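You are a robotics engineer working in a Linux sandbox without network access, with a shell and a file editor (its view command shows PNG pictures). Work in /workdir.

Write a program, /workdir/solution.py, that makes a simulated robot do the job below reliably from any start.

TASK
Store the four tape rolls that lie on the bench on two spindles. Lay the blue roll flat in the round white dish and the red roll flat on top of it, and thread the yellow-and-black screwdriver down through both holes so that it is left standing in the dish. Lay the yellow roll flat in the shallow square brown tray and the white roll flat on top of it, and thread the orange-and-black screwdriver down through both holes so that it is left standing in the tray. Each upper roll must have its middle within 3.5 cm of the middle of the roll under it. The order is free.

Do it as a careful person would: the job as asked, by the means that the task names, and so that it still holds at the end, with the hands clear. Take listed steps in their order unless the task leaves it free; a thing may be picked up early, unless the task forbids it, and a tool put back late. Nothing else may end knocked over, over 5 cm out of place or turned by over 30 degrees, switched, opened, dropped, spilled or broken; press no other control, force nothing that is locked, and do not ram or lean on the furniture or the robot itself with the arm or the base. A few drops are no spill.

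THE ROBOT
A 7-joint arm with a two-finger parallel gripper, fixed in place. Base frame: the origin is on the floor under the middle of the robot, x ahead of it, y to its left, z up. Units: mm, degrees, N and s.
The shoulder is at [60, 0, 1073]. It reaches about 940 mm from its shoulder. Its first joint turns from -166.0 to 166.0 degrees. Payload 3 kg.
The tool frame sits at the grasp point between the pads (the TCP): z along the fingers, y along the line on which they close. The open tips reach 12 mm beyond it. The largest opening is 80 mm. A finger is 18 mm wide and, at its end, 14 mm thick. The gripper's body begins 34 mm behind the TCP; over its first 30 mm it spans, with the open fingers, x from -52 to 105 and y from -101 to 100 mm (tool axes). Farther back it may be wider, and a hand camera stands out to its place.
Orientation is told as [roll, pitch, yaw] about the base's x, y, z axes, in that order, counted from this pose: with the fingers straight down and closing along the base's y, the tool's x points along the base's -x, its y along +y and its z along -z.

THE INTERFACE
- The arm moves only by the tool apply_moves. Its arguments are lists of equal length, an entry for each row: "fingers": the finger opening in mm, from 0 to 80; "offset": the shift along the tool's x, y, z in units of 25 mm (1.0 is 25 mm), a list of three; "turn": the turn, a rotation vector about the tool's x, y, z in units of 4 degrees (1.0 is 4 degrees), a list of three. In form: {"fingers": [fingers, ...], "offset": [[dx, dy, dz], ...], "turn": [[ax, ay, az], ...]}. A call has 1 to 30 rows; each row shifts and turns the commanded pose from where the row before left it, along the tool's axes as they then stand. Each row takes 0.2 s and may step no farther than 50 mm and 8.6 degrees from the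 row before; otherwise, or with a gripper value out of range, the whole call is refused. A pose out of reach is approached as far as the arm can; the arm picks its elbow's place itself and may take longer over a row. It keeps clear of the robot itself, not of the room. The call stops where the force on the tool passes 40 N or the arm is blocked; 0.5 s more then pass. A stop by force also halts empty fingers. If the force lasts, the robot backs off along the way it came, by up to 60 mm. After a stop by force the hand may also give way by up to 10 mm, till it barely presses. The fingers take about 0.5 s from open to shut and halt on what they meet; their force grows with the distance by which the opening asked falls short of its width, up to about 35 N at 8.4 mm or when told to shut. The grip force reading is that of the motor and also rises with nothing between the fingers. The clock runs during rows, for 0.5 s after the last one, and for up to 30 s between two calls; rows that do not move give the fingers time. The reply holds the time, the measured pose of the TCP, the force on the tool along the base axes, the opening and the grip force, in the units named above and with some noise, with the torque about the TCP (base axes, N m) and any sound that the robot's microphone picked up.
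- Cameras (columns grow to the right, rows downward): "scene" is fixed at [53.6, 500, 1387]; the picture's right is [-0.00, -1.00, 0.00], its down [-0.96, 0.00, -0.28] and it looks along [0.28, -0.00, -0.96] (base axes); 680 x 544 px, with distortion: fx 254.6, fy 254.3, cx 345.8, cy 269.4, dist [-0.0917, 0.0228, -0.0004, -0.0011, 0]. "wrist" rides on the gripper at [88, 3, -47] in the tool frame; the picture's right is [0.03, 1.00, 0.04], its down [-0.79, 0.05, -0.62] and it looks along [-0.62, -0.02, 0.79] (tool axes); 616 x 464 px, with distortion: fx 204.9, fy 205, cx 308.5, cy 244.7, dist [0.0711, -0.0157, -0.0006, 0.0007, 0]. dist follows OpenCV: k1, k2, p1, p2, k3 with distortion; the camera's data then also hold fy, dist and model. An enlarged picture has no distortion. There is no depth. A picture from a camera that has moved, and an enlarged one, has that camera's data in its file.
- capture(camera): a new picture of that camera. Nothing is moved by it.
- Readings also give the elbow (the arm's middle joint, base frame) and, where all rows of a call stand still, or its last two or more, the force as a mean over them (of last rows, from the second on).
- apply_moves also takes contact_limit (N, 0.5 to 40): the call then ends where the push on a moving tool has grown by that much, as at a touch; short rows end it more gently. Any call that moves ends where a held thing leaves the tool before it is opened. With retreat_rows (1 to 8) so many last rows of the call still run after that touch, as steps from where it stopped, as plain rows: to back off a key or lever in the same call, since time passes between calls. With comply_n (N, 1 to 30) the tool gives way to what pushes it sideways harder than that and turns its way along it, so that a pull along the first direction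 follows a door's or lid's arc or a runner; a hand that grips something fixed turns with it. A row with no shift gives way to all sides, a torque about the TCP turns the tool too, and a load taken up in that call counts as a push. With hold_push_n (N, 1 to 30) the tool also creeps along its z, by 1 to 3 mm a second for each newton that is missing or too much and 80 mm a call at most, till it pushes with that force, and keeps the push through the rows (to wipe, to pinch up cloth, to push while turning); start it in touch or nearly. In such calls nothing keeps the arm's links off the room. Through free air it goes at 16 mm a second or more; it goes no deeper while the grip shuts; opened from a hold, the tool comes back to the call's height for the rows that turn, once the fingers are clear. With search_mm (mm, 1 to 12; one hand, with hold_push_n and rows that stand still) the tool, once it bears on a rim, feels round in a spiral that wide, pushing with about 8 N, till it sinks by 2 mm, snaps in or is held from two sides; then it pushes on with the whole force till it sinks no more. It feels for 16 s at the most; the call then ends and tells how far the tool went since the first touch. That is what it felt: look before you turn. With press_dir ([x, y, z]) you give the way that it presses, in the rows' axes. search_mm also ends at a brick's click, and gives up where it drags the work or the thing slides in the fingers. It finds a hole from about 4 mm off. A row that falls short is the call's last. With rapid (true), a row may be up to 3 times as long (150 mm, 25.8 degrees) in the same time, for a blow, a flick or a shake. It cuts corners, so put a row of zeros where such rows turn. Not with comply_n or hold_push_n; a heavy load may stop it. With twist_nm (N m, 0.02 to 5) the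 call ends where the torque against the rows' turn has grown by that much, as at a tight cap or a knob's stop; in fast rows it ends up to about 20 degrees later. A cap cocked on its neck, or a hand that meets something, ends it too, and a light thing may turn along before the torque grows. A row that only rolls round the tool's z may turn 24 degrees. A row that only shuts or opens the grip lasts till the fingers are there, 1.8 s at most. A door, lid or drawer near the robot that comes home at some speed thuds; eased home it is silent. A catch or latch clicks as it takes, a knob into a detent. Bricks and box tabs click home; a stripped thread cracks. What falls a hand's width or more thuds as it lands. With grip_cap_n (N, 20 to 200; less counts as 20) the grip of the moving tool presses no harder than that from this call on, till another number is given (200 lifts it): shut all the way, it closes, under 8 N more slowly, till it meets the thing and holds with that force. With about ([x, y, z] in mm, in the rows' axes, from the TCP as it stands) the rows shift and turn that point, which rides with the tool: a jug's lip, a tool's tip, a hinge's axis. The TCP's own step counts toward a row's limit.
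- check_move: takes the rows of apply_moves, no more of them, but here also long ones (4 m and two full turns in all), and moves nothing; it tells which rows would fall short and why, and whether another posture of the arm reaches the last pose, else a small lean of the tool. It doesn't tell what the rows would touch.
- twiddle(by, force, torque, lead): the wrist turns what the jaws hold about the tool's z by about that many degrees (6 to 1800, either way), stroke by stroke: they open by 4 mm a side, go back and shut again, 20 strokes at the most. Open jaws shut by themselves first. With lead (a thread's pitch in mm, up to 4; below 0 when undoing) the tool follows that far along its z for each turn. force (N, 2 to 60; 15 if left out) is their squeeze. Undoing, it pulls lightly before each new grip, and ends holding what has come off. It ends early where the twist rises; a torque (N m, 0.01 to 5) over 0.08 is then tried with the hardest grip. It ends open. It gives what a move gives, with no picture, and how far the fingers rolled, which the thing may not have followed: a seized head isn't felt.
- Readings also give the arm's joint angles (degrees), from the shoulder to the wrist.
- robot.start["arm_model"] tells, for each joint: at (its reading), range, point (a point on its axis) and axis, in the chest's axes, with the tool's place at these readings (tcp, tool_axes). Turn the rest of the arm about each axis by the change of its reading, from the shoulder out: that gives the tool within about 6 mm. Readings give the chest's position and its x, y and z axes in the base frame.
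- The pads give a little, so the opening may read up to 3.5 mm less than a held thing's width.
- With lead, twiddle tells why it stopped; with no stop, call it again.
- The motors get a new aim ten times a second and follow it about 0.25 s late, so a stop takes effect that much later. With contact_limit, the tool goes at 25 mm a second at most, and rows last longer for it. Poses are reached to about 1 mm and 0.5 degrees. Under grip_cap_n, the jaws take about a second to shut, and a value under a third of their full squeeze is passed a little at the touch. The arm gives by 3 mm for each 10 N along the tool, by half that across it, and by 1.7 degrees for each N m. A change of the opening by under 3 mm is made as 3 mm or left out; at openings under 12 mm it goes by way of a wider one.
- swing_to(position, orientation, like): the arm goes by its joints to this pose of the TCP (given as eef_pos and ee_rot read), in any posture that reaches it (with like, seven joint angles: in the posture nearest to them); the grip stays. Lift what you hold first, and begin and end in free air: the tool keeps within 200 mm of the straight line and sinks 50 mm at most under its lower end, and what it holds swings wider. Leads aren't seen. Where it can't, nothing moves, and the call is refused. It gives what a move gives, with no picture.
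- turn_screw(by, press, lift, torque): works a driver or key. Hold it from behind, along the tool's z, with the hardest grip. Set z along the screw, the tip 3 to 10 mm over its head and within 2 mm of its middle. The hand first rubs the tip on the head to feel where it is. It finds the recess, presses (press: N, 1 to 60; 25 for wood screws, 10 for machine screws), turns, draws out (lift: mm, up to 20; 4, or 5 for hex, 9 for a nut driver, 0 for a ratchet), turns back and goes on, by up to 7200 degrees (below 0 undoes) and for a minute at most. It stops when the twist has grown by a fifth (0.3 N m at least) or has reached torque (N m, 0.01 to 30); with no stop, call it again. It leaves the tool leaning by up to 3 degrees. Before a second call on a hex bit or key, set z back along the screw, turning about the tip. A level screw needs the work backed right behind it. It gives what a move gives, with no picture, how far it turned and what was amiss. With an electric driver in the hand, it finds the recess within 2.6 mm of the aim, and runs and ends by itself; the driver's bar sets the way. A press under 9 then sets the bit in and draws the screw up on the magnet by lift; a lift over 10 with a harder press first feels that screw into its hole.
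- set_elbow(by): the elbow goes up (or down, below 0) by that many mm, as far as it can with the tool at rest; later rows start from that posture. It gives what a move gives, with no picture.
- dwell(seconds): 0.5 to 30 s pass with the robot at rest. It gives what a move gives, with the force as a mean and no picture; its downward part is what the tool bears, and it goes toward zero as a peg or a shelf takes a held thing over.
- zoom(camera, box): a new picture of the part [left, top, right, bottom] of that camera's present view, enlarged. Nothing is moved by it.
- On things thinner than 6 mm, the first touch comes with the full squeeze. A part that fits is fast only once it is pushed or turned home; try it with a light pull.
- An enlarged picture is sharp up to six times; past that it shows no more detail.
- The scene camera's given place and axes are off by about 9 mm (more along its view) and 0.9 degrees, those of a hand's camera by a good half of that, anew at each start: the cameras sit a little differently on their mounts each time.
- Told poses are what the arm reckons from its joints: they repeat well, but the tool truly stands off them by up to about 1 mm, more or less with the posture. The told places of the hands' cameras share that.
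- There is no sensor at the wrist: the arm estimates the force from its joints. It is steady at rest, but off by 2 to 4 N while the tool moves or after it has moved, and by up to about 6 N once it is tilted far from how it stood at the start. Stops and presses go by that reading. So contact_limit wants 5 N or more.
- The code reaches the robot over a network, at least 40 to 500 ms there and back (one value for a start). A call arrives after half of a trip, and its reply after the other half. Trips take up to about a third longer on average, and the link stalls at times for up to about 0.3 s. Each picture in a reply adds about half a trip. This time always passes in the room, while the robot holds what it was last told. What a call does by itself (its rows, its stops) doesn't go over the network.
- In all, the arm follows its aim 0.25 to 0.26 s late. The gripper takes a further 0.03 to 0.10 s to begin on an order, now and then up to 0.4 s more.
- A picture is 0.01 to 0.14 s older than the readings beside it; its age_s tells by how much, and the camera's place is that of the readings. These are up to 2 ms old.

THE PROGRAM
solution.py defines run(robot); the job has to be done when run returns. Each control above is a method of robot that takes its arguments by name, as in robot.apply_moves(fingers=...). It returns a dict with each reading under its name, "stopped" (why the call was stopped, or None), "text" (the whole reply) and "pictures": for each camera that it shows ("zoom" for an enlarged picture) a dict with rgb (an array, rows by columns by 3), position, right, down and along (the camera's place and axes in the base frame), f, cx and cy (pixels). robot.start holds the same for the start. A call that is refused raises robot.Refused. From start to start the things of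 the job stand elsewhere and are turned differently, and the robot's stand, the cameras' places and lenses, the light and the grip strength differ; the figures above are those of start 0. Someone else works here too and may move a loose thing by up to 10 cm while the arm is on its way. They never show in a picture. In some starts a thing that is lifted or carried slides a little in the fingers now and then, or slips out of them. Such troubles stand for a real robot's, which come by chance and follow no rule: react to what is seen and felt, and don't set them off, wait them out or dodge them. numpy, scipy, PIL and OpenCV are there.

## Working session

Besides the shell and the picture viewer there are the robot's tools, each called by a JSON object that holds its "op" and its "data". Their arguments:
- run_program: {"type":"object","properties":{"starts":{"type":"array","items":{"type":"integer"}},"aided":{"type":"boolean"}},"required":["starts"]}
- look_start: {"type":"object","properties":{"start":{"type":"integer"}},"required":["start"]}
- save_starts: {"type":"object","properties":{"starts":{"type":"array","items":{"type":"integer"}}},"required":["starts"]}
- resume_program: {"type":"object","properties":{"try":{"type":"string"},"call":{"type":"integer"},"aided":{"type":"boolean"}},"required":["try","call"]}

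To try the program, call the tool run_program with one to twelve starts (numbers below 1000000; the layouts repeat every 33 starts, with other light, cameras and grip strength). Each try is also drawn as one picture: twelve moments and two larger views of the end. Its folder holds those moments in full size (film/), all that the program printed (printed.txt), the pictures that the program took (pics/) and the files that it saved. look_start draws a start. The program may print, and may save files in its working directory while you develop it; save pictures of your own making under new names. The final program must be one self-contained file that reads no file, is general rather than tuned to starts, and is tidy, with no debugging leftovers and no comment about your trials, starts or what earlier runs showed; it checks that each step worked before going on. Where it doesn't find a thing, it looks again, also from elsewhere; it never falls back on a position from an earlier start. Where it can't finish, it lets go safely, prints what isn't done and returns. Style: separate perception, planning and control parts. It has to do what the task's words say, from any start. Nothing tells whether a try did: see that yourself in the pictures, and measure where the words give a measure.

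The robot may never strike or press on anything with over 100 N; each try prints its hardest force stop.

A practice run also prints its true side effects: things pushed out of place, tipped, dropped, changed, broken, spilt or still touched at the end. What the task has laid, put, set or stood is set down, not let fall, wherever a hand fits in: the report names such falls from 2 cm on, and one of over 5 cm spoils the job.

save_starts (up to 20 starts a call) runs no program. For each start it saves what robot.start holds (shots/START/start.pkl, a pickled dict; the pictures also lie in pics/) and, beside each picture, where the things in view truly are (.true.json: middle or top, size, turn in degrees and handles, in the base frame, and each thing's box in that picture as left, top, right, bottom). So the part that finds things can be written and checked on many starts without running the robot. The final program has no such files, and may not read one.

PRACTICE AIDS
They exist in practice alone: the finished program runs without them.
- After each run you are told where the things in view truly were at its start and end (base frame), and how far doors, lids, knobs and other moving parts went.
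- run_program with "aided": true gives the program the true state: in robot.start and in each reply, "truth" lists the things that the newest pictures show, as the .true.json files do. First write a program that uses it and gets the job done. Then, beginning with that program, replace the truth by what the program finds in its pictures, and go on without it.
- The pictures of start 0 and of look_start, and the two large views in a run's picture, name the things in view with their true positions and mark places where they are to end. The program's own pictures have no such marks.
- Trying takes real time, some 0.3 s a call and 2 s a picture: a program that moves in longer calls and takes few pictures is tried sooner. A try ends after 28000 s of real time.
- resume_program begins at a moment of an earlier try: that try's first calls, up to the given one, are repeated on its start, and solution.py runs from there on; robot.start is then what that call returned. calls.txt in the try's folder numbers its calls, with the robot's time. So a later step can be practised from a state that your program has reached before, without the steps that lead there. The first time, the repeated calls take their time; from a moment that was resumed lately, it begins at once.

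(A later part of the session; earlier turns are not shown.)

View /workdir/view/s.png

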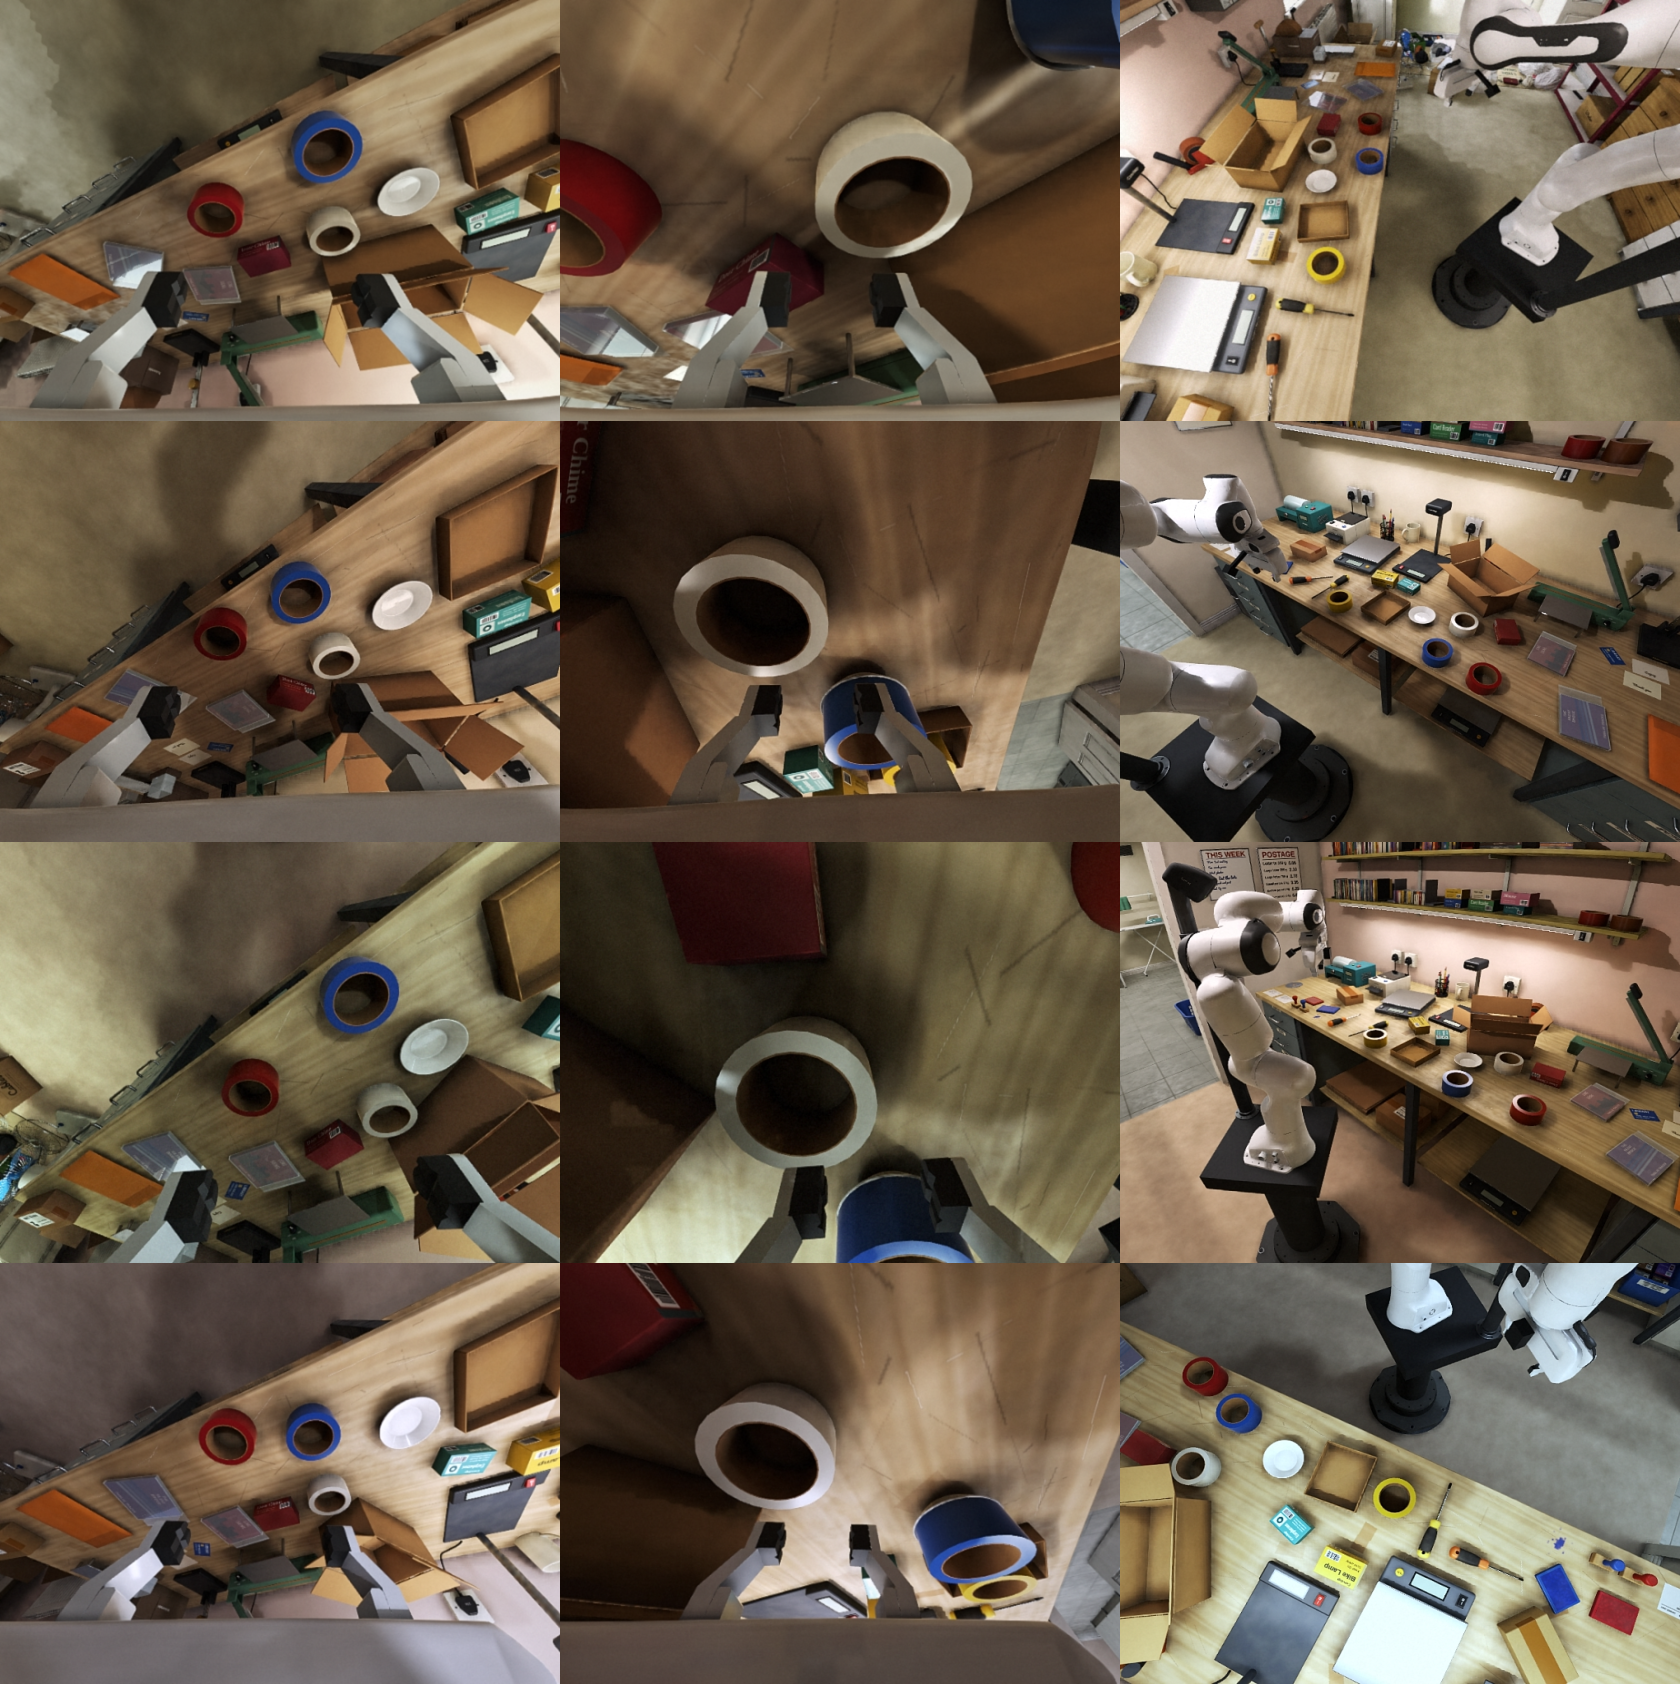

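```bash
cd /workdir && cat src/a_head.py src/c_kin.py
```

```text
"""Stack four tape rolls in pairs and stand a screwdriver through each pair.

Parts, in order: the things and their geometry, perception, planning, control, the job.
Lengths are in mm and angles in degrees; positions are in the robot's base frame.
"""
from collections import namedtuple
from itertools import product

import cv2
import numpy as np
from scipy.optimize import least_squares
from scipy.spatial import ConvexHull
from scipy.spatial.transform import Rotation

# ======================================================================================
# The things and their geometry
# ======================================================================================

Spindle = namedtuple("Spindle", "holder lower upper driver")
DISH, TRAY = "white dish", "brown tray"
SPINDLES = (Spindle(DISH, "blue roll", "red roll", "yellow screwdriver"),
            Spindle(TRAY, "yellow roll", "white roll", "orange screwdriver"))
ROLLS = tuple(name for s in SPINDLES for name in (s.lower, s.upper))
DRIVERS = tuple(s.driver for s in SPINDLES)
THINGS = ROLLS + (DISH, TRAY) + DRIVERS

ROLL_RADIUS, ROLL_HEIGHT, BORE_RADIUS, WALL_MIDDLE = 52.0, 48.0, 36.5, 43.5
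DISH_RADIUS, DISH_HEIGHT = 55.0, 24.0
TRAY_HALF, TRAY_HEIGHT = np.array([80.0, 70.0]), 30.0
SEAT_HEIGHT = {DISH: DISH_HEIGHT, TRAY: 3.5}    # where the lower roll comes to lie
FLOOR_HEIGHT = {DISH: 8.0, TRAY: 3.5}           # where the screwdriver's tip comes to stand
DRIVER_LENGTH = dict(zip(DRIVERS, (214.0, 204.0)))
HANDLE_LENGTH, HANDLE_RADIUS, COLLAR_RADIUS, SHAFT_RADIUS = 114.0, 16.0, 14.0, 3.3

UP = np.array([0.0, 0.0, 1.0])
FINGERS_DOWN = np.diag([-1.0, 1.0, -1.0])


class Setback(Exception):
    """A step has not gone as planned; the job looks again and goes on from what it finds."""


class OutOfReach(Setback):
    """The planner has found no pose or path for a step."""


class Frame:
    """A rigid placement.

    Rolls, dish and tray have their origin in the middle of the underside and z up;
    a screwdriver has it at the butt, with x towards the tip.
    """

    def __init__(self, origin, axes=None):
        self.origin = np.array(origin, float)
        self.axes = np.eye(3) if axes is None else np.array(axes, float)

    def __matmul__(self, other):
        return Frame(self.place(other.origin), self.axes @ other.axes)

    def place(self, points):
        return np.asarray(points, float) @ self.axes.T + self.origin

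    def local(self, points):
        return (np.asarray(points, float) - self.origin) @ self.axes

    def inverse(self):
        return Frame(-self.origin @ self.axes, self.axes.T)

    def tilt(self):
        return float(np.degrees(np.arccos(np.clip(self.axes[2, 2], -1, 1))))


def turn(vector):
    """Rotation matrix of a rotation vector."""
    return Rotation.from_rotvec(vector, degrees=True).as_matrix()


def heading(angle):
    """Level unit vector(s) at that angle from the x axis."""
    angle = np.radians(angle)
    return np.stack([np.cos(angle), np.sin(angle), np.zeros_like(angle)], -1)


def bearing(vector):
    return float(np.degrees(np.arctan2(vector[1], vector[0])))


def wrap(angle, middle=0.0):
    """The same angle within half a turn of `middle`."""
    return (angle - middle + 180.0) % 360.0 - 180.0 + middle


def unit(vector):
    return vector / np.maximum(np.linalg.norm(vector, axis=-1, keepdims=True), 1e-9)


def level_distance(a, b):
    return float(np.hypot(a[0] - b[0], a[1] - b[1]))


def make_pose(position, yaw, pitch=0.0, roll=0.0):
    """A tool pose [x, y, z, yaw, roll, pitch].

    With all angles zero the fingers point down and the camera looks along +x. Pitch swings
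    the fingers back about the line on which they close, roll swings them to the left.
    """
    return np.array([*position, yaw, roll, pitch], float)


def pose_axes(poses):
    poses = np.asarray(poses)
    turns = Rotation.from_euler("ZXY", poses[..., 3:].reshape(-1, 3), degrees=True)
    return turns.as_matrix().reshape(poses.shape[:-1] + (3, 3)) @ FINGERS_DOWN


def pose_frame(pose):
    return Frame(pose[:3], pose_axes(pose))


def frame_pose(frame, near_yaw):
    yaw, roll, pitch = Rotation.from_matrix(frame.axes @ FINGERS_DOWN).as_euler("ZXY", degrees=True)
    return make_pose(frame.origin, wrap(yaw, near_yaw), pitch, roll)


def shifted(pose, offset):
    return np.concatenate([pose[:3] + offset, pose[3:]])


# ======================================================================================
# Planning
# ======================================================================================

class Kinematics:
    """The arm's model, evaluated for many postures at once."""

    def __init__(self, start):
        model = start["arm_model"]
        chest = Frame(start["chest position"], np.array(start["chest axes"]).T)
        self.home = np.array(model["at"])
        self.limits = np.array(model["range"])
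        self.points = chest.place(model["point"])
        self.axes = unit(np.array(model["axis"]) @ chest.axes.T)
        self.tool = chest @ Frame(model["tcp"], np.array(model["tool_axes"]).T)
        self.shoulder, elbow, wrist = self.points[[0, 3, 5]]
        bend = np.degrees(np.arccos(unit(elbow - self.shoulder) @ unit(wrist - elbow)))
        self.limits[3, 0] = self.home[3] - bend + 2.0      # the elbow never goes past straight

    def azimuth(self, point):
        return bearing(np.asarray(point[:3]) - self.shoulder)

    def forward(self, joints):
        """Tool positions, tool axes, joint points and joint axes of postures [n, 7]."""
        rotation = np.tile(np.eye(3), (len(joints), 1, 1))
        shift = np.zeros((len(joints), 3))
        points, axes = [], []
        for point, axis, angle in zip(self.points, self.axes, (joints - self.home).T):
            points.append(rotation @ point + shift)
            axes.append(rotation @ axis)
            rotation = rotation @ turn(angle[:, None] * axis)
            shift = points[-1] - rotation @ point
        return (rotation @ self.tool.origin + shift, rotation @ self.tool.axes,
                np.stack(points, 1), np.stack(axes, 1))

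    def follow(self, joints, poses):
        """Postures reached from `joints` by the least motion, and by how much each falls short."""
        lever = 200.0
        wanted = pose_axes(poses)
        for rounds_left in (3, 2, 1, 0):
            position, axes, joint_points, joint_axes = self.forward(joints)
            twist = Rotation.from_matrix(wanted @ axes.transpose(0, 2, 1)).as_rotvec()
            error = np.hstack([poses[:, :3] - position, lever * twist])
            if not rounds_left:
                break
            jacobian = np.concatenate([np.cross(joint_axes, position[:, None] - joint_points),
                                       lever * joint_axes], 2)
            normal = jacobian.transpose(0, 2, 1) @ jacobian + 60.0 * np.eye(6)
            step = np.degrees(jacobian @ np.linalg.solve(normal, error[..., None]))[..., 0]
            step /= np.maximum(np.abs(step).max(1, keepdims=True) / 15.0, 1.0)
            joints = np.clip(joints + step, *self.limits.T)
        return joints, np.linalg.norm(error, axis=1)

    def wrist_and_forearm(self, joints):
        """Spheres [n, m, 4] round the wrist and forearm, and the reach that is left in the arm."""
        _, _, points, axes = self.forward(joints)
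        elbow, wrist, along, side = points[:, 3], points[:, 5], axes[:, 4], axes[:, 5]
        layout = np.array([(0, 0, 58), (0, 45, 58), (0, 85, 56), (70, 80, 54), (140, 55, 58),
                           (210, 15, 66), (290, 0, 66)], float)
        centres = (wrist[:, None] - layout[:, :1] * along[:, None] + layout[:, 1:2] * side[:, None])
        radii = np.broadcast_to(layout[:, 2:], centres.shape[:2] + (1,))
        spare = (np.linalg.norm(elbow - self.shoulder, axis=1) + np.linalg.norm(wrist - elbow, axis=1)
                 - np.linalg.norm(wrist - self.shoulder, axis=1))
        return np.concatenate([centres, radii], 2), spare
```

```bash
cd /workdir && cat src/d_plan.py
```

```text
HAND_SPHERES = np.array(                                    # x, y, z, radius in the tool frame
    [(0, y, -52, 18) for y in np.linspace(-84, 84, 8)]
    + [(0, y, -72, 32) for y in np.linspace(-71, 71, 5)]
    + [(-37, y, -53, 16) for y in (-25, 0, 25)]
    + [(100, 0, -60, 25), (65, 0, -90, 18)]                 # camera and bracket
    + [(0, 0, -125, 52), (0, 50, -130, 40), (0, -50, -130, 40), (0, 0, -190, 54), (0, 0, -250, 54)],
    float)
CLUTTER_HEIGHT = 45.0       # allowed for anywhere on the bench
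BACKDROP_HEIGHT = 220.0     # allowed for beyond the area in which the things of the job lie

ROLL_GRIP_DEPTH = 14.0      # of the TCP under a roll's upper face
DRIVER_GRIP = 37.0          # of the TCP from a screwdriver's butt
OPEN, ROLL_OPENING, ROLL_RELEASE, DRIVER_OPENING = 80.0, 38.0, 27.0, 48.0

Option = namedtuple("Option", "cost poses")
Load = namedtuple("Load", "name frame")                     # a held thing, in the tool frame


def finger_spheres(opening):
    return np.array([(0, side * (opening / 2 + out), z, radius) for side in (-1, 1)
                     for out, z, radius in ((6, 3, 9), (9, -11, 11), (12, -25, 14))], float)


def fetch_opening(station):
    """Opening for a grip at that distance from a screwdriver's butt."""
    return 17.0 if station > HANDLE_LENGTH else 44.0


def driver_spheres(name):
    stations = np.append(np.linspace(15, HANDLE_LENGTH - 12, 6),
                         np.linspace(HANDLE_LENGTH + 10, DRIVER_LENGTH[name] - 3, 6))
    return np.array([(x, 0, 0, HANDLE_RADIUS + 1 if x < HANDLE_LENGTH else 4) for x in stations])


def load_spheres(load):
    if load.name in DRIVERS:
        spheres = driver_spheres(load.name)
    else:
        ring = heading(np.arange(0, 360, 30.0)) * (ROLL_RADIUS - 8) + 8 * UP
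        spheres = np.hstack([ring, np.full((len(ring), 1), 8.0)])
    return np.hstack([load.frame.place(spheres[:, :3]), spheres[:, 3:]])


def columns(name, frame):
    """A thing as upright cylinders: x, y, height of the top, radius."""
    if name in DRIVERS:
        spheres = driver_spheres(name)
        return np.hstack([frame.place(spheres[:, :3]) + spheres[:, 3:] * UP, spheres[:, 3:]])
    if name == TRAY:
        steps = np.linspace(-1, 1, 13)
        rim = [(a, b) for a in steps for b in steps if max(abs(a), abs(b)) == 1] * (TRAY_HALF - 2.5)
        return np.array([(*frame.place([x, y, TRAY_HEIGHT]), 3.0) for x, y in rim])
    if name == DISH:
        return np.array([(*frame.place(DISH_HEIGHT * UP), DISH_RADIUS)])
    sin, cos = np.sin(np.radians(frame.tilt())), abs(frame.axes[2, 2])
    top = frame.place(ROLL_HEIGHT / 2 * UP) + (ROLL_HEIGHT / 2 * cos + ROLL_RADIUS * sin) * UP
    return np.array([(*top, ROLL_RADIUS + 5 * sin)])


def hinge(value):
    return np.maximum(value, 0.0)


class Planner:
    """Chooses grips and paths that the arm can follow and that keep it clear of the things."""

    def __init__(self, kinematics, scene, arm):
        self.kinematics, self.scene, self.arm = kinematics, scene, arm

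    # ---- judging candidates ----

    def _gaps(self, spheres, obstacles, floor):
        """Least distance of spheres [n, m, 4] from the obstacles and from a level floor."""
        gaps = (spheres[..., 2] - spheres[..., 3]).min(1) - self.scene.bench - floor
        if len(obstacles):
            offset = spheres[:, :, None, :3] - obstacles[:, :3]
            beside, above = np.hypot(offset[..., 0], offset[..., 1]) - obstacles[:, 3], offset[..., 2]
            distance = np.hypot(hinge(beside), hinge(above)) + np.minimum(np.maximum(beside, above), 0)
            gaps = np.minimum(gaps, (distance - spheres[:, :, None, 3]).min((1, 2)))
        return gaps

    def _trespass(self, spheres):
        """How far the spheres reach, low down, out of the area that is known to be free."""
        if self.scene.area is None:
            return np.zeros(len(spheres))
        beyond = (spheres[..., :2] @ self.scene.area[:, :2].T + self.scene.area[:, 2]).max(-1)
        under = self.scene.bench + BACKDROP_HEIGHT - spheres[..., 2]
        return hinge(np.minimum(beyond - ROLL_RADIUS, under) + spheres[..., 3]).max(1)

    def _obstacles(self, without):
        parts = [columns(n, f) for n, f in self.scene.things.items() if n not in without]
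        return np.vstack(parts) if parts else np.zeros((0, 4))

    def _judge(self, paths, opening, touching, in_transit, clutter):
        """Cost of each path [n, waypoints, 6]; infinite where the arm could not follow it.

        Unless the paths are for transit, the way to their first waypoint only sets the posture.
        """
        load = self.arm.load
        held = [load.name] if load else []
        solid, avoided = self._obstacles(held), self._obstacles(held + list(touching))
        tips = finger_spheres(opening)
        if load and in_transit:
            tips = np.vstack([tips, load_spheres(load)])
        count = len(paths)
        joints = np.tile(self.arm.joints, (count, 1))
        corners = np.concatenate([np.tile(self.arm.pose, (count, 1, 1)), paths], 1)
        records = []
        for leg in range(paths.shape[1]):
            start, change = corners[:, leg], corners[:, leg + 1] - corners[:, leg]
            steps = int(max(np.linalg.norm(change[:, :3], axis=1).max() / 35,
                            np.abs(change[:, 3:]).max() / 15)) + 1
            for step in range(1, steps + 1):
                poses = start + change * step / steps
                joints, short = self.kinematics.follow(joints, poses)
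                if not (in_transit or leg or step == steps):
                    continue
                links, spare = self.kinematics.wrist_and_forearm(joints)
                hand, ends = (self._carried(s, poses) for s in (HAND_SPHERES, tips))
                body = np.concatenate([hand, links], 1)
                room = np.abs(joints[..., None] - self.kinematics.limits)
                room[:, 3, 0] = np.inf
                records.append((self._gaps(body, solid, clutter),
                                self._gaps(ends, avoided, clutter if in_transit else -20.0),
                                room.min((1, 2)), spare, -short, -self._trespass(body)))
        body_gap, tip_gap, room, spare, short, trespass = np.min(records, 0)
        cost = (3 * hinge(35 - body_gap) + 4 * hinge((25 if in_transit else 15) - tip_gap)
                + 30 * hinge(5 - body_gap) + 30 * hinge(2 - tip_gap)
                + 3 * hinge(20 - room) + 4 * hinge(15 - spare) - trespass)
        possible = (short > -1.5) & (np.minimum(body_gap, tip_gap) > -6) & (room > 1)
        return np.where(possible, cost, np.inf)

    @staticmethod
    def _carried(spheres, poses):
        centres = spheres[:, :3] @ pose_axes(poses).transpose(0, 2, 1) + poses[:, None, :3]
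        return np.concatenate([centres, np.broadcast_to(spheres[:, 3:], centres.shape[:2] + (1,))], 2)

    def _best(self, options, purpose, opening=None, touching=(), in_transit=False, clutter=CLUTTER_HEIGHT):
        paths = np.array([option.poses for option in options])
        opening = self.arm.width if opening is None else opening
        costs = self._judge(paths, opening, touching, in_transit, clutter)
        costs += [option.cost for option in options]
        if not np.isfinite(costs.min()):
            raise OutOfReach(f"no clear way to {purpose}")
        return paths[np.argmin(costs)]

    def _yaws(self, point, step=15.0):
        return self.kinematics.azimuth(point) + np.arange(-120.0, 211.0, step)

    def _turning(self, yaw):
        return abs(yaw - self.arm.pose[3]) / 15

    # ---- paths and viewpoints ----

    def route(self, goal):
        """Waypoints from the present pose to `goal`, no higher than they need to be."""
        start = self.arm.pose
        options = [Option(0.0, [start, goal, goal])]
        for rise, inward, early in product((0, 40, 80, 130, 190), (0, 60, 140), (0, 0.5, 1)):
            vias = []
            for end in (start, goal):
                outward = (end[:3] - self.kinematics.shoulder) * [1, 1, 0]
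                pull = min(inward, hinge(np.linalg.norm(outward) - 640))
                vias.append(shifted(end, -pull * unit(outward)))
                vias[-1][2] = max(start[2], goal[2]) + rise
            vias[0][3:] += early * (goal[3:] - start[3:])
            options.append(Option(5 + rise / 4 + inward / 10 + 4 * early, [*vias, goal]))
        return self._best(options, "travel", in_transit=True)

    def viewpoint(self, target, distance, yaws=None, pitch=0.0, roll=0.0):
        """A pose from which the hand camera sees `target` past the fingers and their load."""
        load = self.arm.load
        if load is None:
            spots = [(0.0, (88 - slope * (distance + 47), 0, distance)) for slope in (0.3,)]
            spots += [(40 * slope, (88 - slope * (distance + 47), 0, distance)) for slope in (0.6, 0.9)]
        elif load.name in ROLLS:
            spots = [(0.0, (50, -np.sign(load.frame.origin[1]) * 0.5 * distance, distance))]
        else:
            pitch = 80.0
            spots = [(0.0, (-190, side * 130, 200)) for side in (-1, 1)]
        options = []
        for yaw, (cost, spot) in product(self._yaws(target) if yaws is None else yaws, spots):
            pose = make_pose(target, yaw, pitch, roll)
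            options.append(Option(cost + self._turning(yaw), [shifted(pose, -pose_axes(pose) @ spot)]))
        return self._best(options, "get a view")[0]

    # ---- rolls ----

    def roll_grip(self, name):
        """Poses to look from, to pinch the roll's wall and to lift it to."""
        roll = self.scene.things[name]
        axis = roll.axes[:, 2]
        lean = Rotation.align_vectors(axis, UP)[0].as_matrix()
        middle = roll.place((ROLL_HEIGHT - ROLL_GRIP_DEPTH) * UP)
        lift = max(self.scene.bench + CLUTTER_HEIGHT + 25 - roll.origin[2], 30.0)
        options = []
        for yaw, side, pitch in product(self._yaws(middle), (-1, 1), (0, 12, 22, -8)):
            axes = lean @ pose_axes(make_pose(middle, yaw, pitch))
            grip = frame_pose(Frame(middle + side * WALL_MIDDLE * axes[:, 1], axes), yaw)
            options.append(Option(abs(pitch) + self._turning(yaw),
                                  [shifted(grip, 80 * axis), grip, shifted(grip, lift * UP)]))
        return self._best(options, f"grip the {name}", ROLL_OPENING, [name])

    def roll_pose(self, seat, yaw):
        """The pose near that yaw at which the held roll lies flat with its underside at `seat`."""
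        held = self.arm.load.frame
        axes = pose_axes(make_pose(seat, yaw))
        axes = Rotation.align_vectors(UP, axes @ held.axes[:, 2])[0].as_matrix() @ axes
        return frame_pose(Frame(seat - axes @ held.origin, axes), yaw)

    def roll_set_down(self, seat, touching):
        """Poses over the seat and on it."""
        hover = max(self.scene.bench + CLUTTER_HEIGHT + 25 - seat[2], 40.0)
        options = []
        for yaw in self._yaws(seat, 10.0):
            pose = self.roll_pose(seat, yaw)
            options.append(Option(self._turning(yaw), [shifted(pose, hover * UP), pose, shifted(pose, 80 * UP)]))
        return self._best(options, "set the roll down", ROLL_RELEASE, touching)[:2]

    # ---- screwdrivers ----

    def driver_grip(self, name):
        """Poses to look from, to grip the handle with the camera at its butt, and to lift it to."""
        driver = self.scene.things[name]
        point = driver.place([DRIVER_GRIP, 0, 0])
        yaw = wrap(bearing(driver.axes[:, 0]), self.kinematics.azimuth(point) + 45)
        slope = -np.degrees(np.arcsin(driver.axes[2, 0]))
        options = []
        for pitch, roll, inward in product((0, -3, 4), (0, 4, -4, 8, -8), (0, 20)):
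            grip = make_pose(point + (2 + abs(roll) / 4) * UP, yaw, slope + pitch, roll)
            back = -inward * heading(self.kinematics.azimuth(point))
            options.append(Option(5 * abs(pitch) + 4 * abs(roll) + inward / 2,
                                  [shifted(grip, 95 * UP + back), shifted(grip, 35 * UP), grip]))
        return self._best(options, f"grip the {name}", DRIVER_OPENING, [name])

    def driver_fetch(self, name):
        """For a screwdriver that lies too far or awkwardly: any grip that will do to shift it."""
        driver = self.scene.things[name]
        options = []
        for station, flip, pitch, roll in product((20, 45, 70, 95, HANDLE_LENGTH + 16), (0, 180),
                                                  (0, 15, 30, 38), range(0, 37, 3)):
            point = driver.place([station, 0, 0])
            azimuth = self.kinematics.azimuth(point)
            yaw = wrap(bearing(driver.axes[:, 0]) + flip, azimuth + 45)
            grip = make_pose(point, yaw, pitch, roll * np.sign(np.sin(np.radians(azimuth - yaw))))
            slant = np.radians([roll, pitch])
            lowest = ((fetch_opening(station) / 2 + 14) * np.sin(slant[0])
                      + (12 * np.cos(slant[1]) + 9 * np.sin(slant[1])) * np.cos(slant[0]))
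            back = -pose_axes(grip)[:, 2]
            shy = hinge(self.scene.bench + 1.5 + lowest - point[2]) / back[2]
            grip = shifted(grip, shy * back)
            cost = 8 * shy + 2 * roll + pitch / 2 + abs(station - 60) / 3 + 25 * (station > HANDLE_LENGTH)
            options.append(Option(cost, [shifted(grip, 90 * back - 15 * heading(azimuth)),
                                         shifted(grip, 32 * back), grip]))
        return self._best(options, f"reach the {name}", DRIVER_OPENING, [name], clutter=-10.0)

    def driver_shift(self):
        """Poses that take the held screwdriver, just off the bench, to where it can be gripped well."""
        name, held = self.arm.load
        driver = self.arm.frame @ held
        middle = driver.place([HANDLE_LENGTH / 2, 0, 0])
        vacated = min(self.scene.vacated(), key=lambda place: level_distance(place, middle))
        way = (vacated - middle) * [1, 1, 0]
        raised = shifted(self.arm.pose, 6 * UP)
        obstacles = self._obstacles([name])
        options = []
        for share, swing in product(np.linspace(0, 1, 9), range(-90, 91, 15)):
            goal = raised.copy()
            goal[:3] = middle + share * way + turn(swing * UP) @ (raised[:3] - middle)
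            goal[3] += swing
            moved = pose_frame(goal) @ held
            point = moved.place([DRIVER_GRIP, 0, 0])
            twist = wrap(bearing(moved.axes[:, 0]) - self.kinematics.azimuth(point) - 45)
            spheres = self._carried(load_spheres(self.arm.load), goal[None])
            cost = (5 * hinge(level_distance(point, self.kinematics.shoulder) - 750)
                    + 10 * hinge(abs(twist) - 130) + 10 * hinge(40 - self._gaps(spheres, obstacles, -50)[0])
                    + 3 * self._trespass(spheres)[0] + abs(swing) + share * np.linalg.norm(way) / 4)
            options.append(Option(cost, [raised, goal]))
        return self._best(options, f"shift the {name}", clutter=-10.0)

    def driver_pose(self, tip, yaw, lean):
        """The pose at which the held screwdriver has its tip at `tip` and leans away from the hand."""
        name, held = self.arm.load
        axes = pose_axes(make_pose(tip, yaw, 90.0 - lean))
        wanted = np.sin(np.radians(lean)) * heading(yaw) - np.cos(np.radians(lean)) * UP
        axes = Rotation.align_vectors(wanted, axes @ held.axes[:, 0])[0].as_matrix() @ axes
        return frame_pose(Frame(tip - axes @ held.place([DRIVER_LENGTH[name], 0, 0]), axes), yaw)

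    def threading(self, foot, depth, touching):
        """Poses with the tip over the bore, on the floor at `foot`, leant to the rim, and withdrawn."""
        resting = np.degrees(np.arctan((BORE_RADIUS - COLLAR_RADIUS - 1.5) / depth))
        options = []
        for yaw in self._yaws(foot, 10.0):
            standing, leaning = self.driver_pose(foot, yaw, 5.0), self.driver_pose(foot, yaw, resting)
            withdrawn = shifted(leaning, 40 * heading(yaw) + 25 * UP)
            options.append(Option(self._turning(yaw), [shifted(standing, (depth + 25) * UP), standing, leaning,
                                                       withdrawn, shifted(withdrawn, 70 * UP)]))
        return self._best(options, "thread the screwdriver", 60.0, touching)
```

```bash
cd /workdir && cat src/e_ctrl.py dev/aided_job.py; cat dev/pics.py dev/truth.py; ls runs
```

```text
# ======================================================================================
# Control
# ======================================================================================

class Arm:
    """The robot's calls, in terms of tool poses."""

    def __init__(self, robot):
        self.robot = robot
        self.load = None
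        self.opening = OPEN
        self._read(robot.start, 0.0)

    def _read(self, reply, near_yaw):
        axes = Rotation.from_euler("xyz", reply["ee_rot"], degrees=True).as_matrix() @ FINGERS_DOWN
        self.frame = Frame(reply["eef_pos"], axes)
        self.pose = frame_pose(self.frame, near_yaw)
        self.joints = np.array(reply["joint angles"], float)
        self.width = float(reply["width"])

    def _run(self, poses, **options):
        """One row for each pose; returns why the robot stopped, if it did."""
        here = self.frame
        for first in range(0, len(poses), 30):
            batch, offsets, turns = poses[first:first + 30], [], []
            for there in map(pose_frame, batch):
                step = here.inverse() @ there
                offsets.append((step.origin / 25).tolist())
                turns.append((Rotation.from_matrix(step.axes).as_rotvec(degrees=True) / 4).tolist())
                here = there
            try:
                reply = self.robot.apply_moves(fingers=[self.opening] * len(batch), offset=offsets,
                                               turn=turns, **options)
            except self.robot.Refused as refusal:
                raise Setback(f"a move was refused: {refusal}") from refusal
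            self._read(reply, (self.pose[3] + batch[-1][3]) / 2)
            if self.load and self.width < 2.5:
                name, self.load = self.load.name, None
                raise Setback(f"the {name} has slipped out of the fingers")
            if reply["stopped"]:
                return reply["stopped"]
        return None

    def _steps(self, waypoints, stride):
        poses, start = [], self.pose
        for goal in waypoints:
            change = goal - start
            count = int(np.ceil(max(np.linalg.norm(change[:3]) / stride,
                                    np.abs(change[3:]).sum() / min(8.0, stride / 4 + 1)) - 0.04))
            poses += [start + change * (step + 1) / count for step in range(count)]
            start = poses[-1] if poses else start
        return poses or [waypoints[-1]]

    def move(self, *waypoints, stride=None):
        """Through free air, `stride` mm a row."""
        stopped = self._run(self._steps(waypoints, stride or (25.0 if self.load else 40.0)))
        if stopped:
            raise Setback(f"a move was cut short: {stopped}")
        if np.abs(self.pose - waypoints[-1]).max() > 6:
            raise Setback("the arm fell short of a pose")

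    def feel(self, *waypoints, stride=5.0, force=7.0):
        """Slowly, stopping at a touch; returns whether there was one."""
        return bool(self._run(self._steps(waypoints, stride), contact_limit=force))

    def grip(self, opening):
        self.opening = float(opening)
        reply = self.robot.apply_moves(fingers=[self.opening] * 3, offset=[[0, 0, 0]] * 3, turn=[[0, 0, 0]] * 3)
        self._read(reply, self.pose[3])

    def picture(self, camera="wrist", box=None):
        if box is None:
            return self.robot.capture(camera=camera)["pictures"][camera]
        return self.robot.zoom(camera=camera, box=box)["pictures"]["zoom"]


import pickle,types,time
KEY={'blue roll':'blue','red roll':'red','yellow roll':'yellow','white roll':'white',DISH:'dish',TRAY:'tray',DRIVERS[0]:'sy',DRIVERS[1]:'so'}
def parse(things,prev=None):
    o={};rolls=[]
    for x in things:
        n=x['name']
        if n=='parcel tape roll': rolls.append(x)
        elif n=='trinket dish' and 'centre' in x:o['dish']=x
        elif n=='brown tray':o['tray']=dict(x,centre=x['top'])
        elif n=='tray':o['tray']=x
        elif n=='flat screwdriver':o['sy']=x
        elif n=='cross screwdriver':o['so']=x
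    names=['blue','red','yellow','white']
    if 0<len(rolls)<4 and prev:
        import itertools
        names=min(itertools.combinations(names,len(rolls)),key=lambda c:sum(np.linalg.norm(np.subtract(prev[k]['centre'],r['centre']))**.3 for k,r in zip(c,rolls)))
    for k,r in zip(names,rolls):o[k]=r
    return o
class Spy:
    def __init__(s,r): s.r=r; s.start=r.start; s.Refused=r.Refused; s.log=[('start',{},r.start)]; s.t=parse(r.start.get('truth',[])); s.tag=''
    def __getattr__(s,n):
        def f(**kw):
            rep=getattr(s.r,n)(**kw); s.t.update(parse(rep.get('truth',[]),s.t))
            s.log.append((n,dict(kw,tag=s.tag),{k:(v if k!='pictures' else {c:{a:b for a,b in p.items() if a!='rgb'} for c,p in v.items()}) for k,v in rep.items()}))
            return rep
        return f
def run(robot):
    spy=Spy(robot); out=open('dev.txt','w')
    def say(*a): print(len(spy.log)-1,*a,file=out)
    arm=Arm(spy); k=Kinematics(robot.start); B=spy.t['dish']['foot_top_z'][0]
    def true(n):
        x=spy.t[KEY[n]]; c=np.array(x['centre']); A=turn([0,0,x['yaw']])
        if n in DRIVERS:
            if x['tilt']>5 and abs(c[2]-x['handles'][0][2])>5:
                d=unit(c-np.array(x['handles'][0])); A=Rotation.align_vectors(d,[1,0,0])[0].as_matrix()
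            return Frame(c-A[:,0]*DRIVER_LENGTH[n]/2,A)
        return Frame([c[0],c[1],c[2]-24 if n in ROLLS else B],A)
    T={n:true(n) for n in THINGS}; first={n:f.origin for n,f in T.items()}
    pts=[k.shoulder[:2]]+[f.origin[:2] for f in T.values()]+[T[n].place([200,0,0])[:2] for n in DRIVERS]
    scene=types.SimpleNamespace(bench=B,things=T,area=ConvexHull(pts).equations,vacated=lambda:[first[n] for n in ROLLS])
    P=Planner(k,scene,arm)
    def look(tag):
        spy.tag=tag; arm.picture(); spy.tag=''; moved=[]
        for n in THINGS:
            f=true(n)
            if np.linalg.norm(f.origin-T[n].origin)>8 and not(arm.load and arm.load.name==n): moved.append(n); say('moved',n,T[n].origin.round(),f.origin.round())
            T[n]=f
        return moved
    def travel(p): arm.move(*P.route(p))
    def approach(plan,n):
        while 1:
            g=plan(n); travel(g[0])
            if n not in look('hover '+n): return g
    def roll(n,sup,h):
        arm.opening=ROLL_OPENING; g=approach(P.roll_grip,n)
        arm.move(g[1]+(g[0]-g[1])*0.45)
        if arm.feel(g[1]): raise Setback('touch')
        arm.grip(0)
        if not 12<arm.width<22: raise Setback('grip %s'%arm.width)
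        arm.load=Load(n,arm.frame.inverse()@true(n)); arm.move(g[2],stride=18)
        while 1:
            seat=T[sup].origin+h*UP; d=P.roll_set_down(seat,[sup] if sup!=TRAY else []); travel(d[0])
            if sup not in look('over %s|%s'%(n,sup)): break
        if np.linalg.norm(arm.frame.local(true(n).origin)-arm.load.frame.origin)<30: arm.load=Load(n,arm.frame.inverse()@true(n))
        say('held',n,arm.load.frame.origin.round(1),spy.t[KEY[n]]['tilt'])
        p=P.roll_pose(seat,d[1][3]); arm.move(shifted(p,10*UP),stride=15)
        t=arm.feel(shifted(p,0.3*UP),stride=1.5,force=5); say('touch',t,round(arm.pose[2]-p[2],1))
        arm.load=None; arm.grip(ROLL_RELEASE); T[n]=Frame(seat); arm.move(shifted(arm.pose,85*UP),stride=20); look('placed '+n)
    def driver(sp):
        n=sp.driver; arm.opening=DRIVER_OPENING
        try: P.driver_grip(n)
        except OutOfReach:
            g=approach(P.driver_fetch,n); st=T[n].local(g[2][:3])[0]; say('fetch',round(st),g[2].round())
            arm.opening=fetch_opening(st); arm.move(g[1],stride=20); t=arm.feel(g[2],stride=3); say('touch',t,(arm.pose-g[2]).round(1)); arm.grip(0); say('w',arm.width)
            arm.load=Load(n,arm.frame.inverse()@T[n]); sh=P.driver_shift(); say(sh[1].round())
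            t=arm.feel(*sh,force=10); say(t,spy.t[KEY[n]]['tilt']); arm.feel(shifted(arm.pose,-8*UP),stride=1.5,force=5); arm.load=None; arm.grip(fetch_opening(st))
            arm.move(shifted(arm.pose,-90*arm.frame.axes[:,2]),stride=20); look('fetched '+n); arm.opening=DRIVER_OPENING
        g=approach(P.driver_grip,n); arm.move(g[1],stride=20)
        if arm.feel(g[2]): raise Setback('touch %s'%(arm.pose-g[2]).round(1))
        arm.grip(0)
        if not 25<arm.width<40: raise Setback('grip %s'%arm.width)
        arm.load=Load(n,arm.frame.inverse()@true(n)); look('gripped '+n); arm.move(g[0],stride=18)
        while 1:
            foot=T[sp.upper].origin.copy(); foot[2]=B+FLOOR_HEIGHT[sp.holder]; depth=T[sp.upper].origin[2]+48-foot[2]
            th=P.threading(foot,depth,[])
            travel(P.viewpoint(T[sp.upper].place(48*UP),0,[th[0][3]]))
            if sp.upper not in look('aside %s|%s'%(n,sp.upper)): break
        travel(th[0]); look('over %s|%s'%(n,sp.upper))
        x=spy.t[KEY[n]]; say('held',n,arm.frame.local(x['centre']).round(1),arm.frame.local(x['handles'][0]).round(1),'exp',arm.load.frame.place([DRIVER_LENGTH[n]/2,0,0]).round(1))
        if arm.feel(shifted(th[1],10*UP)): raise Setback('early touch')
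        t=arm.feel(shifted(th[1],-8*UP),stride=1.5,force=5); dz=arm.pose[2]-th[1][2]; say('touch',t,round(dz,1))
        arm.move(shifted(th[2],(dz+0.3)*UP),stride=4); T[n]=true(n); arm.load=None; arm.grip(42); arm.grip(65); say('tilt',spy.t[KEY[n]]['tilt'])
        arm.move(th[3],th[4],stride=15); look('threaded '+n)
    def todo():
        t=spy.t
        def on(n,sup,h): 
            x=t[KEY[n]]; return x['tilt']<8 and level_distance(x['centre'],true(sup).origin)<12 and abs(true(n).origin[2]-true(sup).origin[2]-h)<6
        for n,sup,h in [('blue roll',DISH,24),('yellow roll',TRAY,3.5),('white roll','yellow roll',48),('red roll','blue roll',48)]:
            if not on(n,sup,h): return roll,(n,sup,h)
        for sp in SPINDLES:
            if level_distance(true(sp.driver).place([200,0,0]),true(sp.lower).origin)>40: return driver,(sp,)
    try:
        az=k.azimuth(np.mean([T[n].origin for n in ROLLS],0))+12
        for a in sorted([az-27,az,az+27],key=lambda a:a*np.sign(az-k.azimuth(arm.pose))):
            travel(make_pose(k.shoulder*[1,1,0]+560*heading(a)+(B+310)*UP,a)); look('survey')
        c=T[DISH].origin; a=k.azimuth(c)
        for yaw,p,r in [(-70,0,20),(10,0,-25),(95,0,-22),(170,25,0)]:
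            try: travel(P.viewpoint(c*.6+T['blue roll'].origin*.4,220,[a+yaw],p,r)); look('calib')
            except OutOfReach as e: say('calib',e)
        for i in range(10):
            st=todo()
            if not st: break
            try: st[0](*st[1])
            except Setback as e:
                say('SETBACK',e,arm.pose.round(),spy.log[-1][2]['text'][-300:].replace('\n',' | '))
                if arm.load: break
                arm.opening=60.; arm.move(shifted(arm.pose,60*UP-20*heading(k.azimuth(arm.pose)))); look('setback'); say({k:(v['centre'],v.get('tilt')) for k,v in spy.t.items()})
        for sp in SPINDLES:
            arm.opening=OPEN; travel(P.viewpoint(T[sp.upper].place(48*UP),190)); look('inspect '+sp.holder)
        say('END',todo() is None,{k:(v['centre'],v.get('tilt')) for k,v in spy.t.items()})
    except Setback as e: say('FATAL',e)
    finally:
        out.close(); spy.log[0]=('start',{},{k:v for k,v in robot.start.items() if k!='pictures'}); pickle.dump(spy.log,open('log.pkl','wb'))
import pickle,glob,sys,json,cv2,numpy as np
def load(run):
    """list of dict(i,tag,pic,reading,truth)"""
    L=pickle.load(open(run+'/log.pkl','rb'))
    files=[f for f in sorted(glob.glob(run+'/pics/*.png')) if '/000_' not in f]; out=[];k=0
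    for i,(n,kw,rep) in enumerate(L):
        if 'eef_pos' in rep: last=rep
        if n in('capture','zoom'):
            pic=dict(list(rep['pictures'].values())[0]); pic['file']=files[k]; k+=1
            out.append(dict(i=i,tag=kw.get('tag'),pic=pic,reading=last,truth=rep.get('truth'),call=n,camera=kw.get('camera')))
    return out
def rgb(e):
    e['pic']['rgb']=cv2.imread(e['pic']['file'])[...,::-1].copy(); return e['pic']
import json,numpy as np
def parse(things):
    o={};rolls=[]
    for x in things:
        n=x['name']
        if n=='parcel tape roll': rolls.append(x)
        elif n=='trinket dish' and 'centre' in x:o['dish']=x
        elif n=='brown tray':o['tray']=dict(x,centre=x['top'])
        elif n=='flat screwdriver':o['sy']=x
        elif n=='cross screwdriver':o['so']=x
    if len(rolls)==4:
        for k,r in zip(['blue','red','yellow','white'],rolls):o[k]=r
    else:o['rolls']=rolls
    return o
def load(s): return parse(json.load(open(f'/workdir/shots/{s}/pics/000_scene.true.json'))['things'])
if __name__=='__main__':
    for s in range(33):
        o=load(s)
        print('%2d'%s,' '.join('%s(%d,%d r%d%s)'%(k[:2],*o[k]['centre'][:2],np.hypot(o[k]['centre'][0]-60,o[k]['centre'][1]),' %d'%o[k]['yaw'] if k[0]=='s' else '') for k in ['red','blue','white','dish','tray','yellow','sy','so'] if k in o),o['dish']['foot_top_z'][0])
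003_start0
004_start0
005_start0
006_start0
007_start2
007_start4
008_start17
008_start2
008_start4
009_start1
009_start17
009_start19
009_start2
009_start3
009_start30
009_start5
009_start8
```

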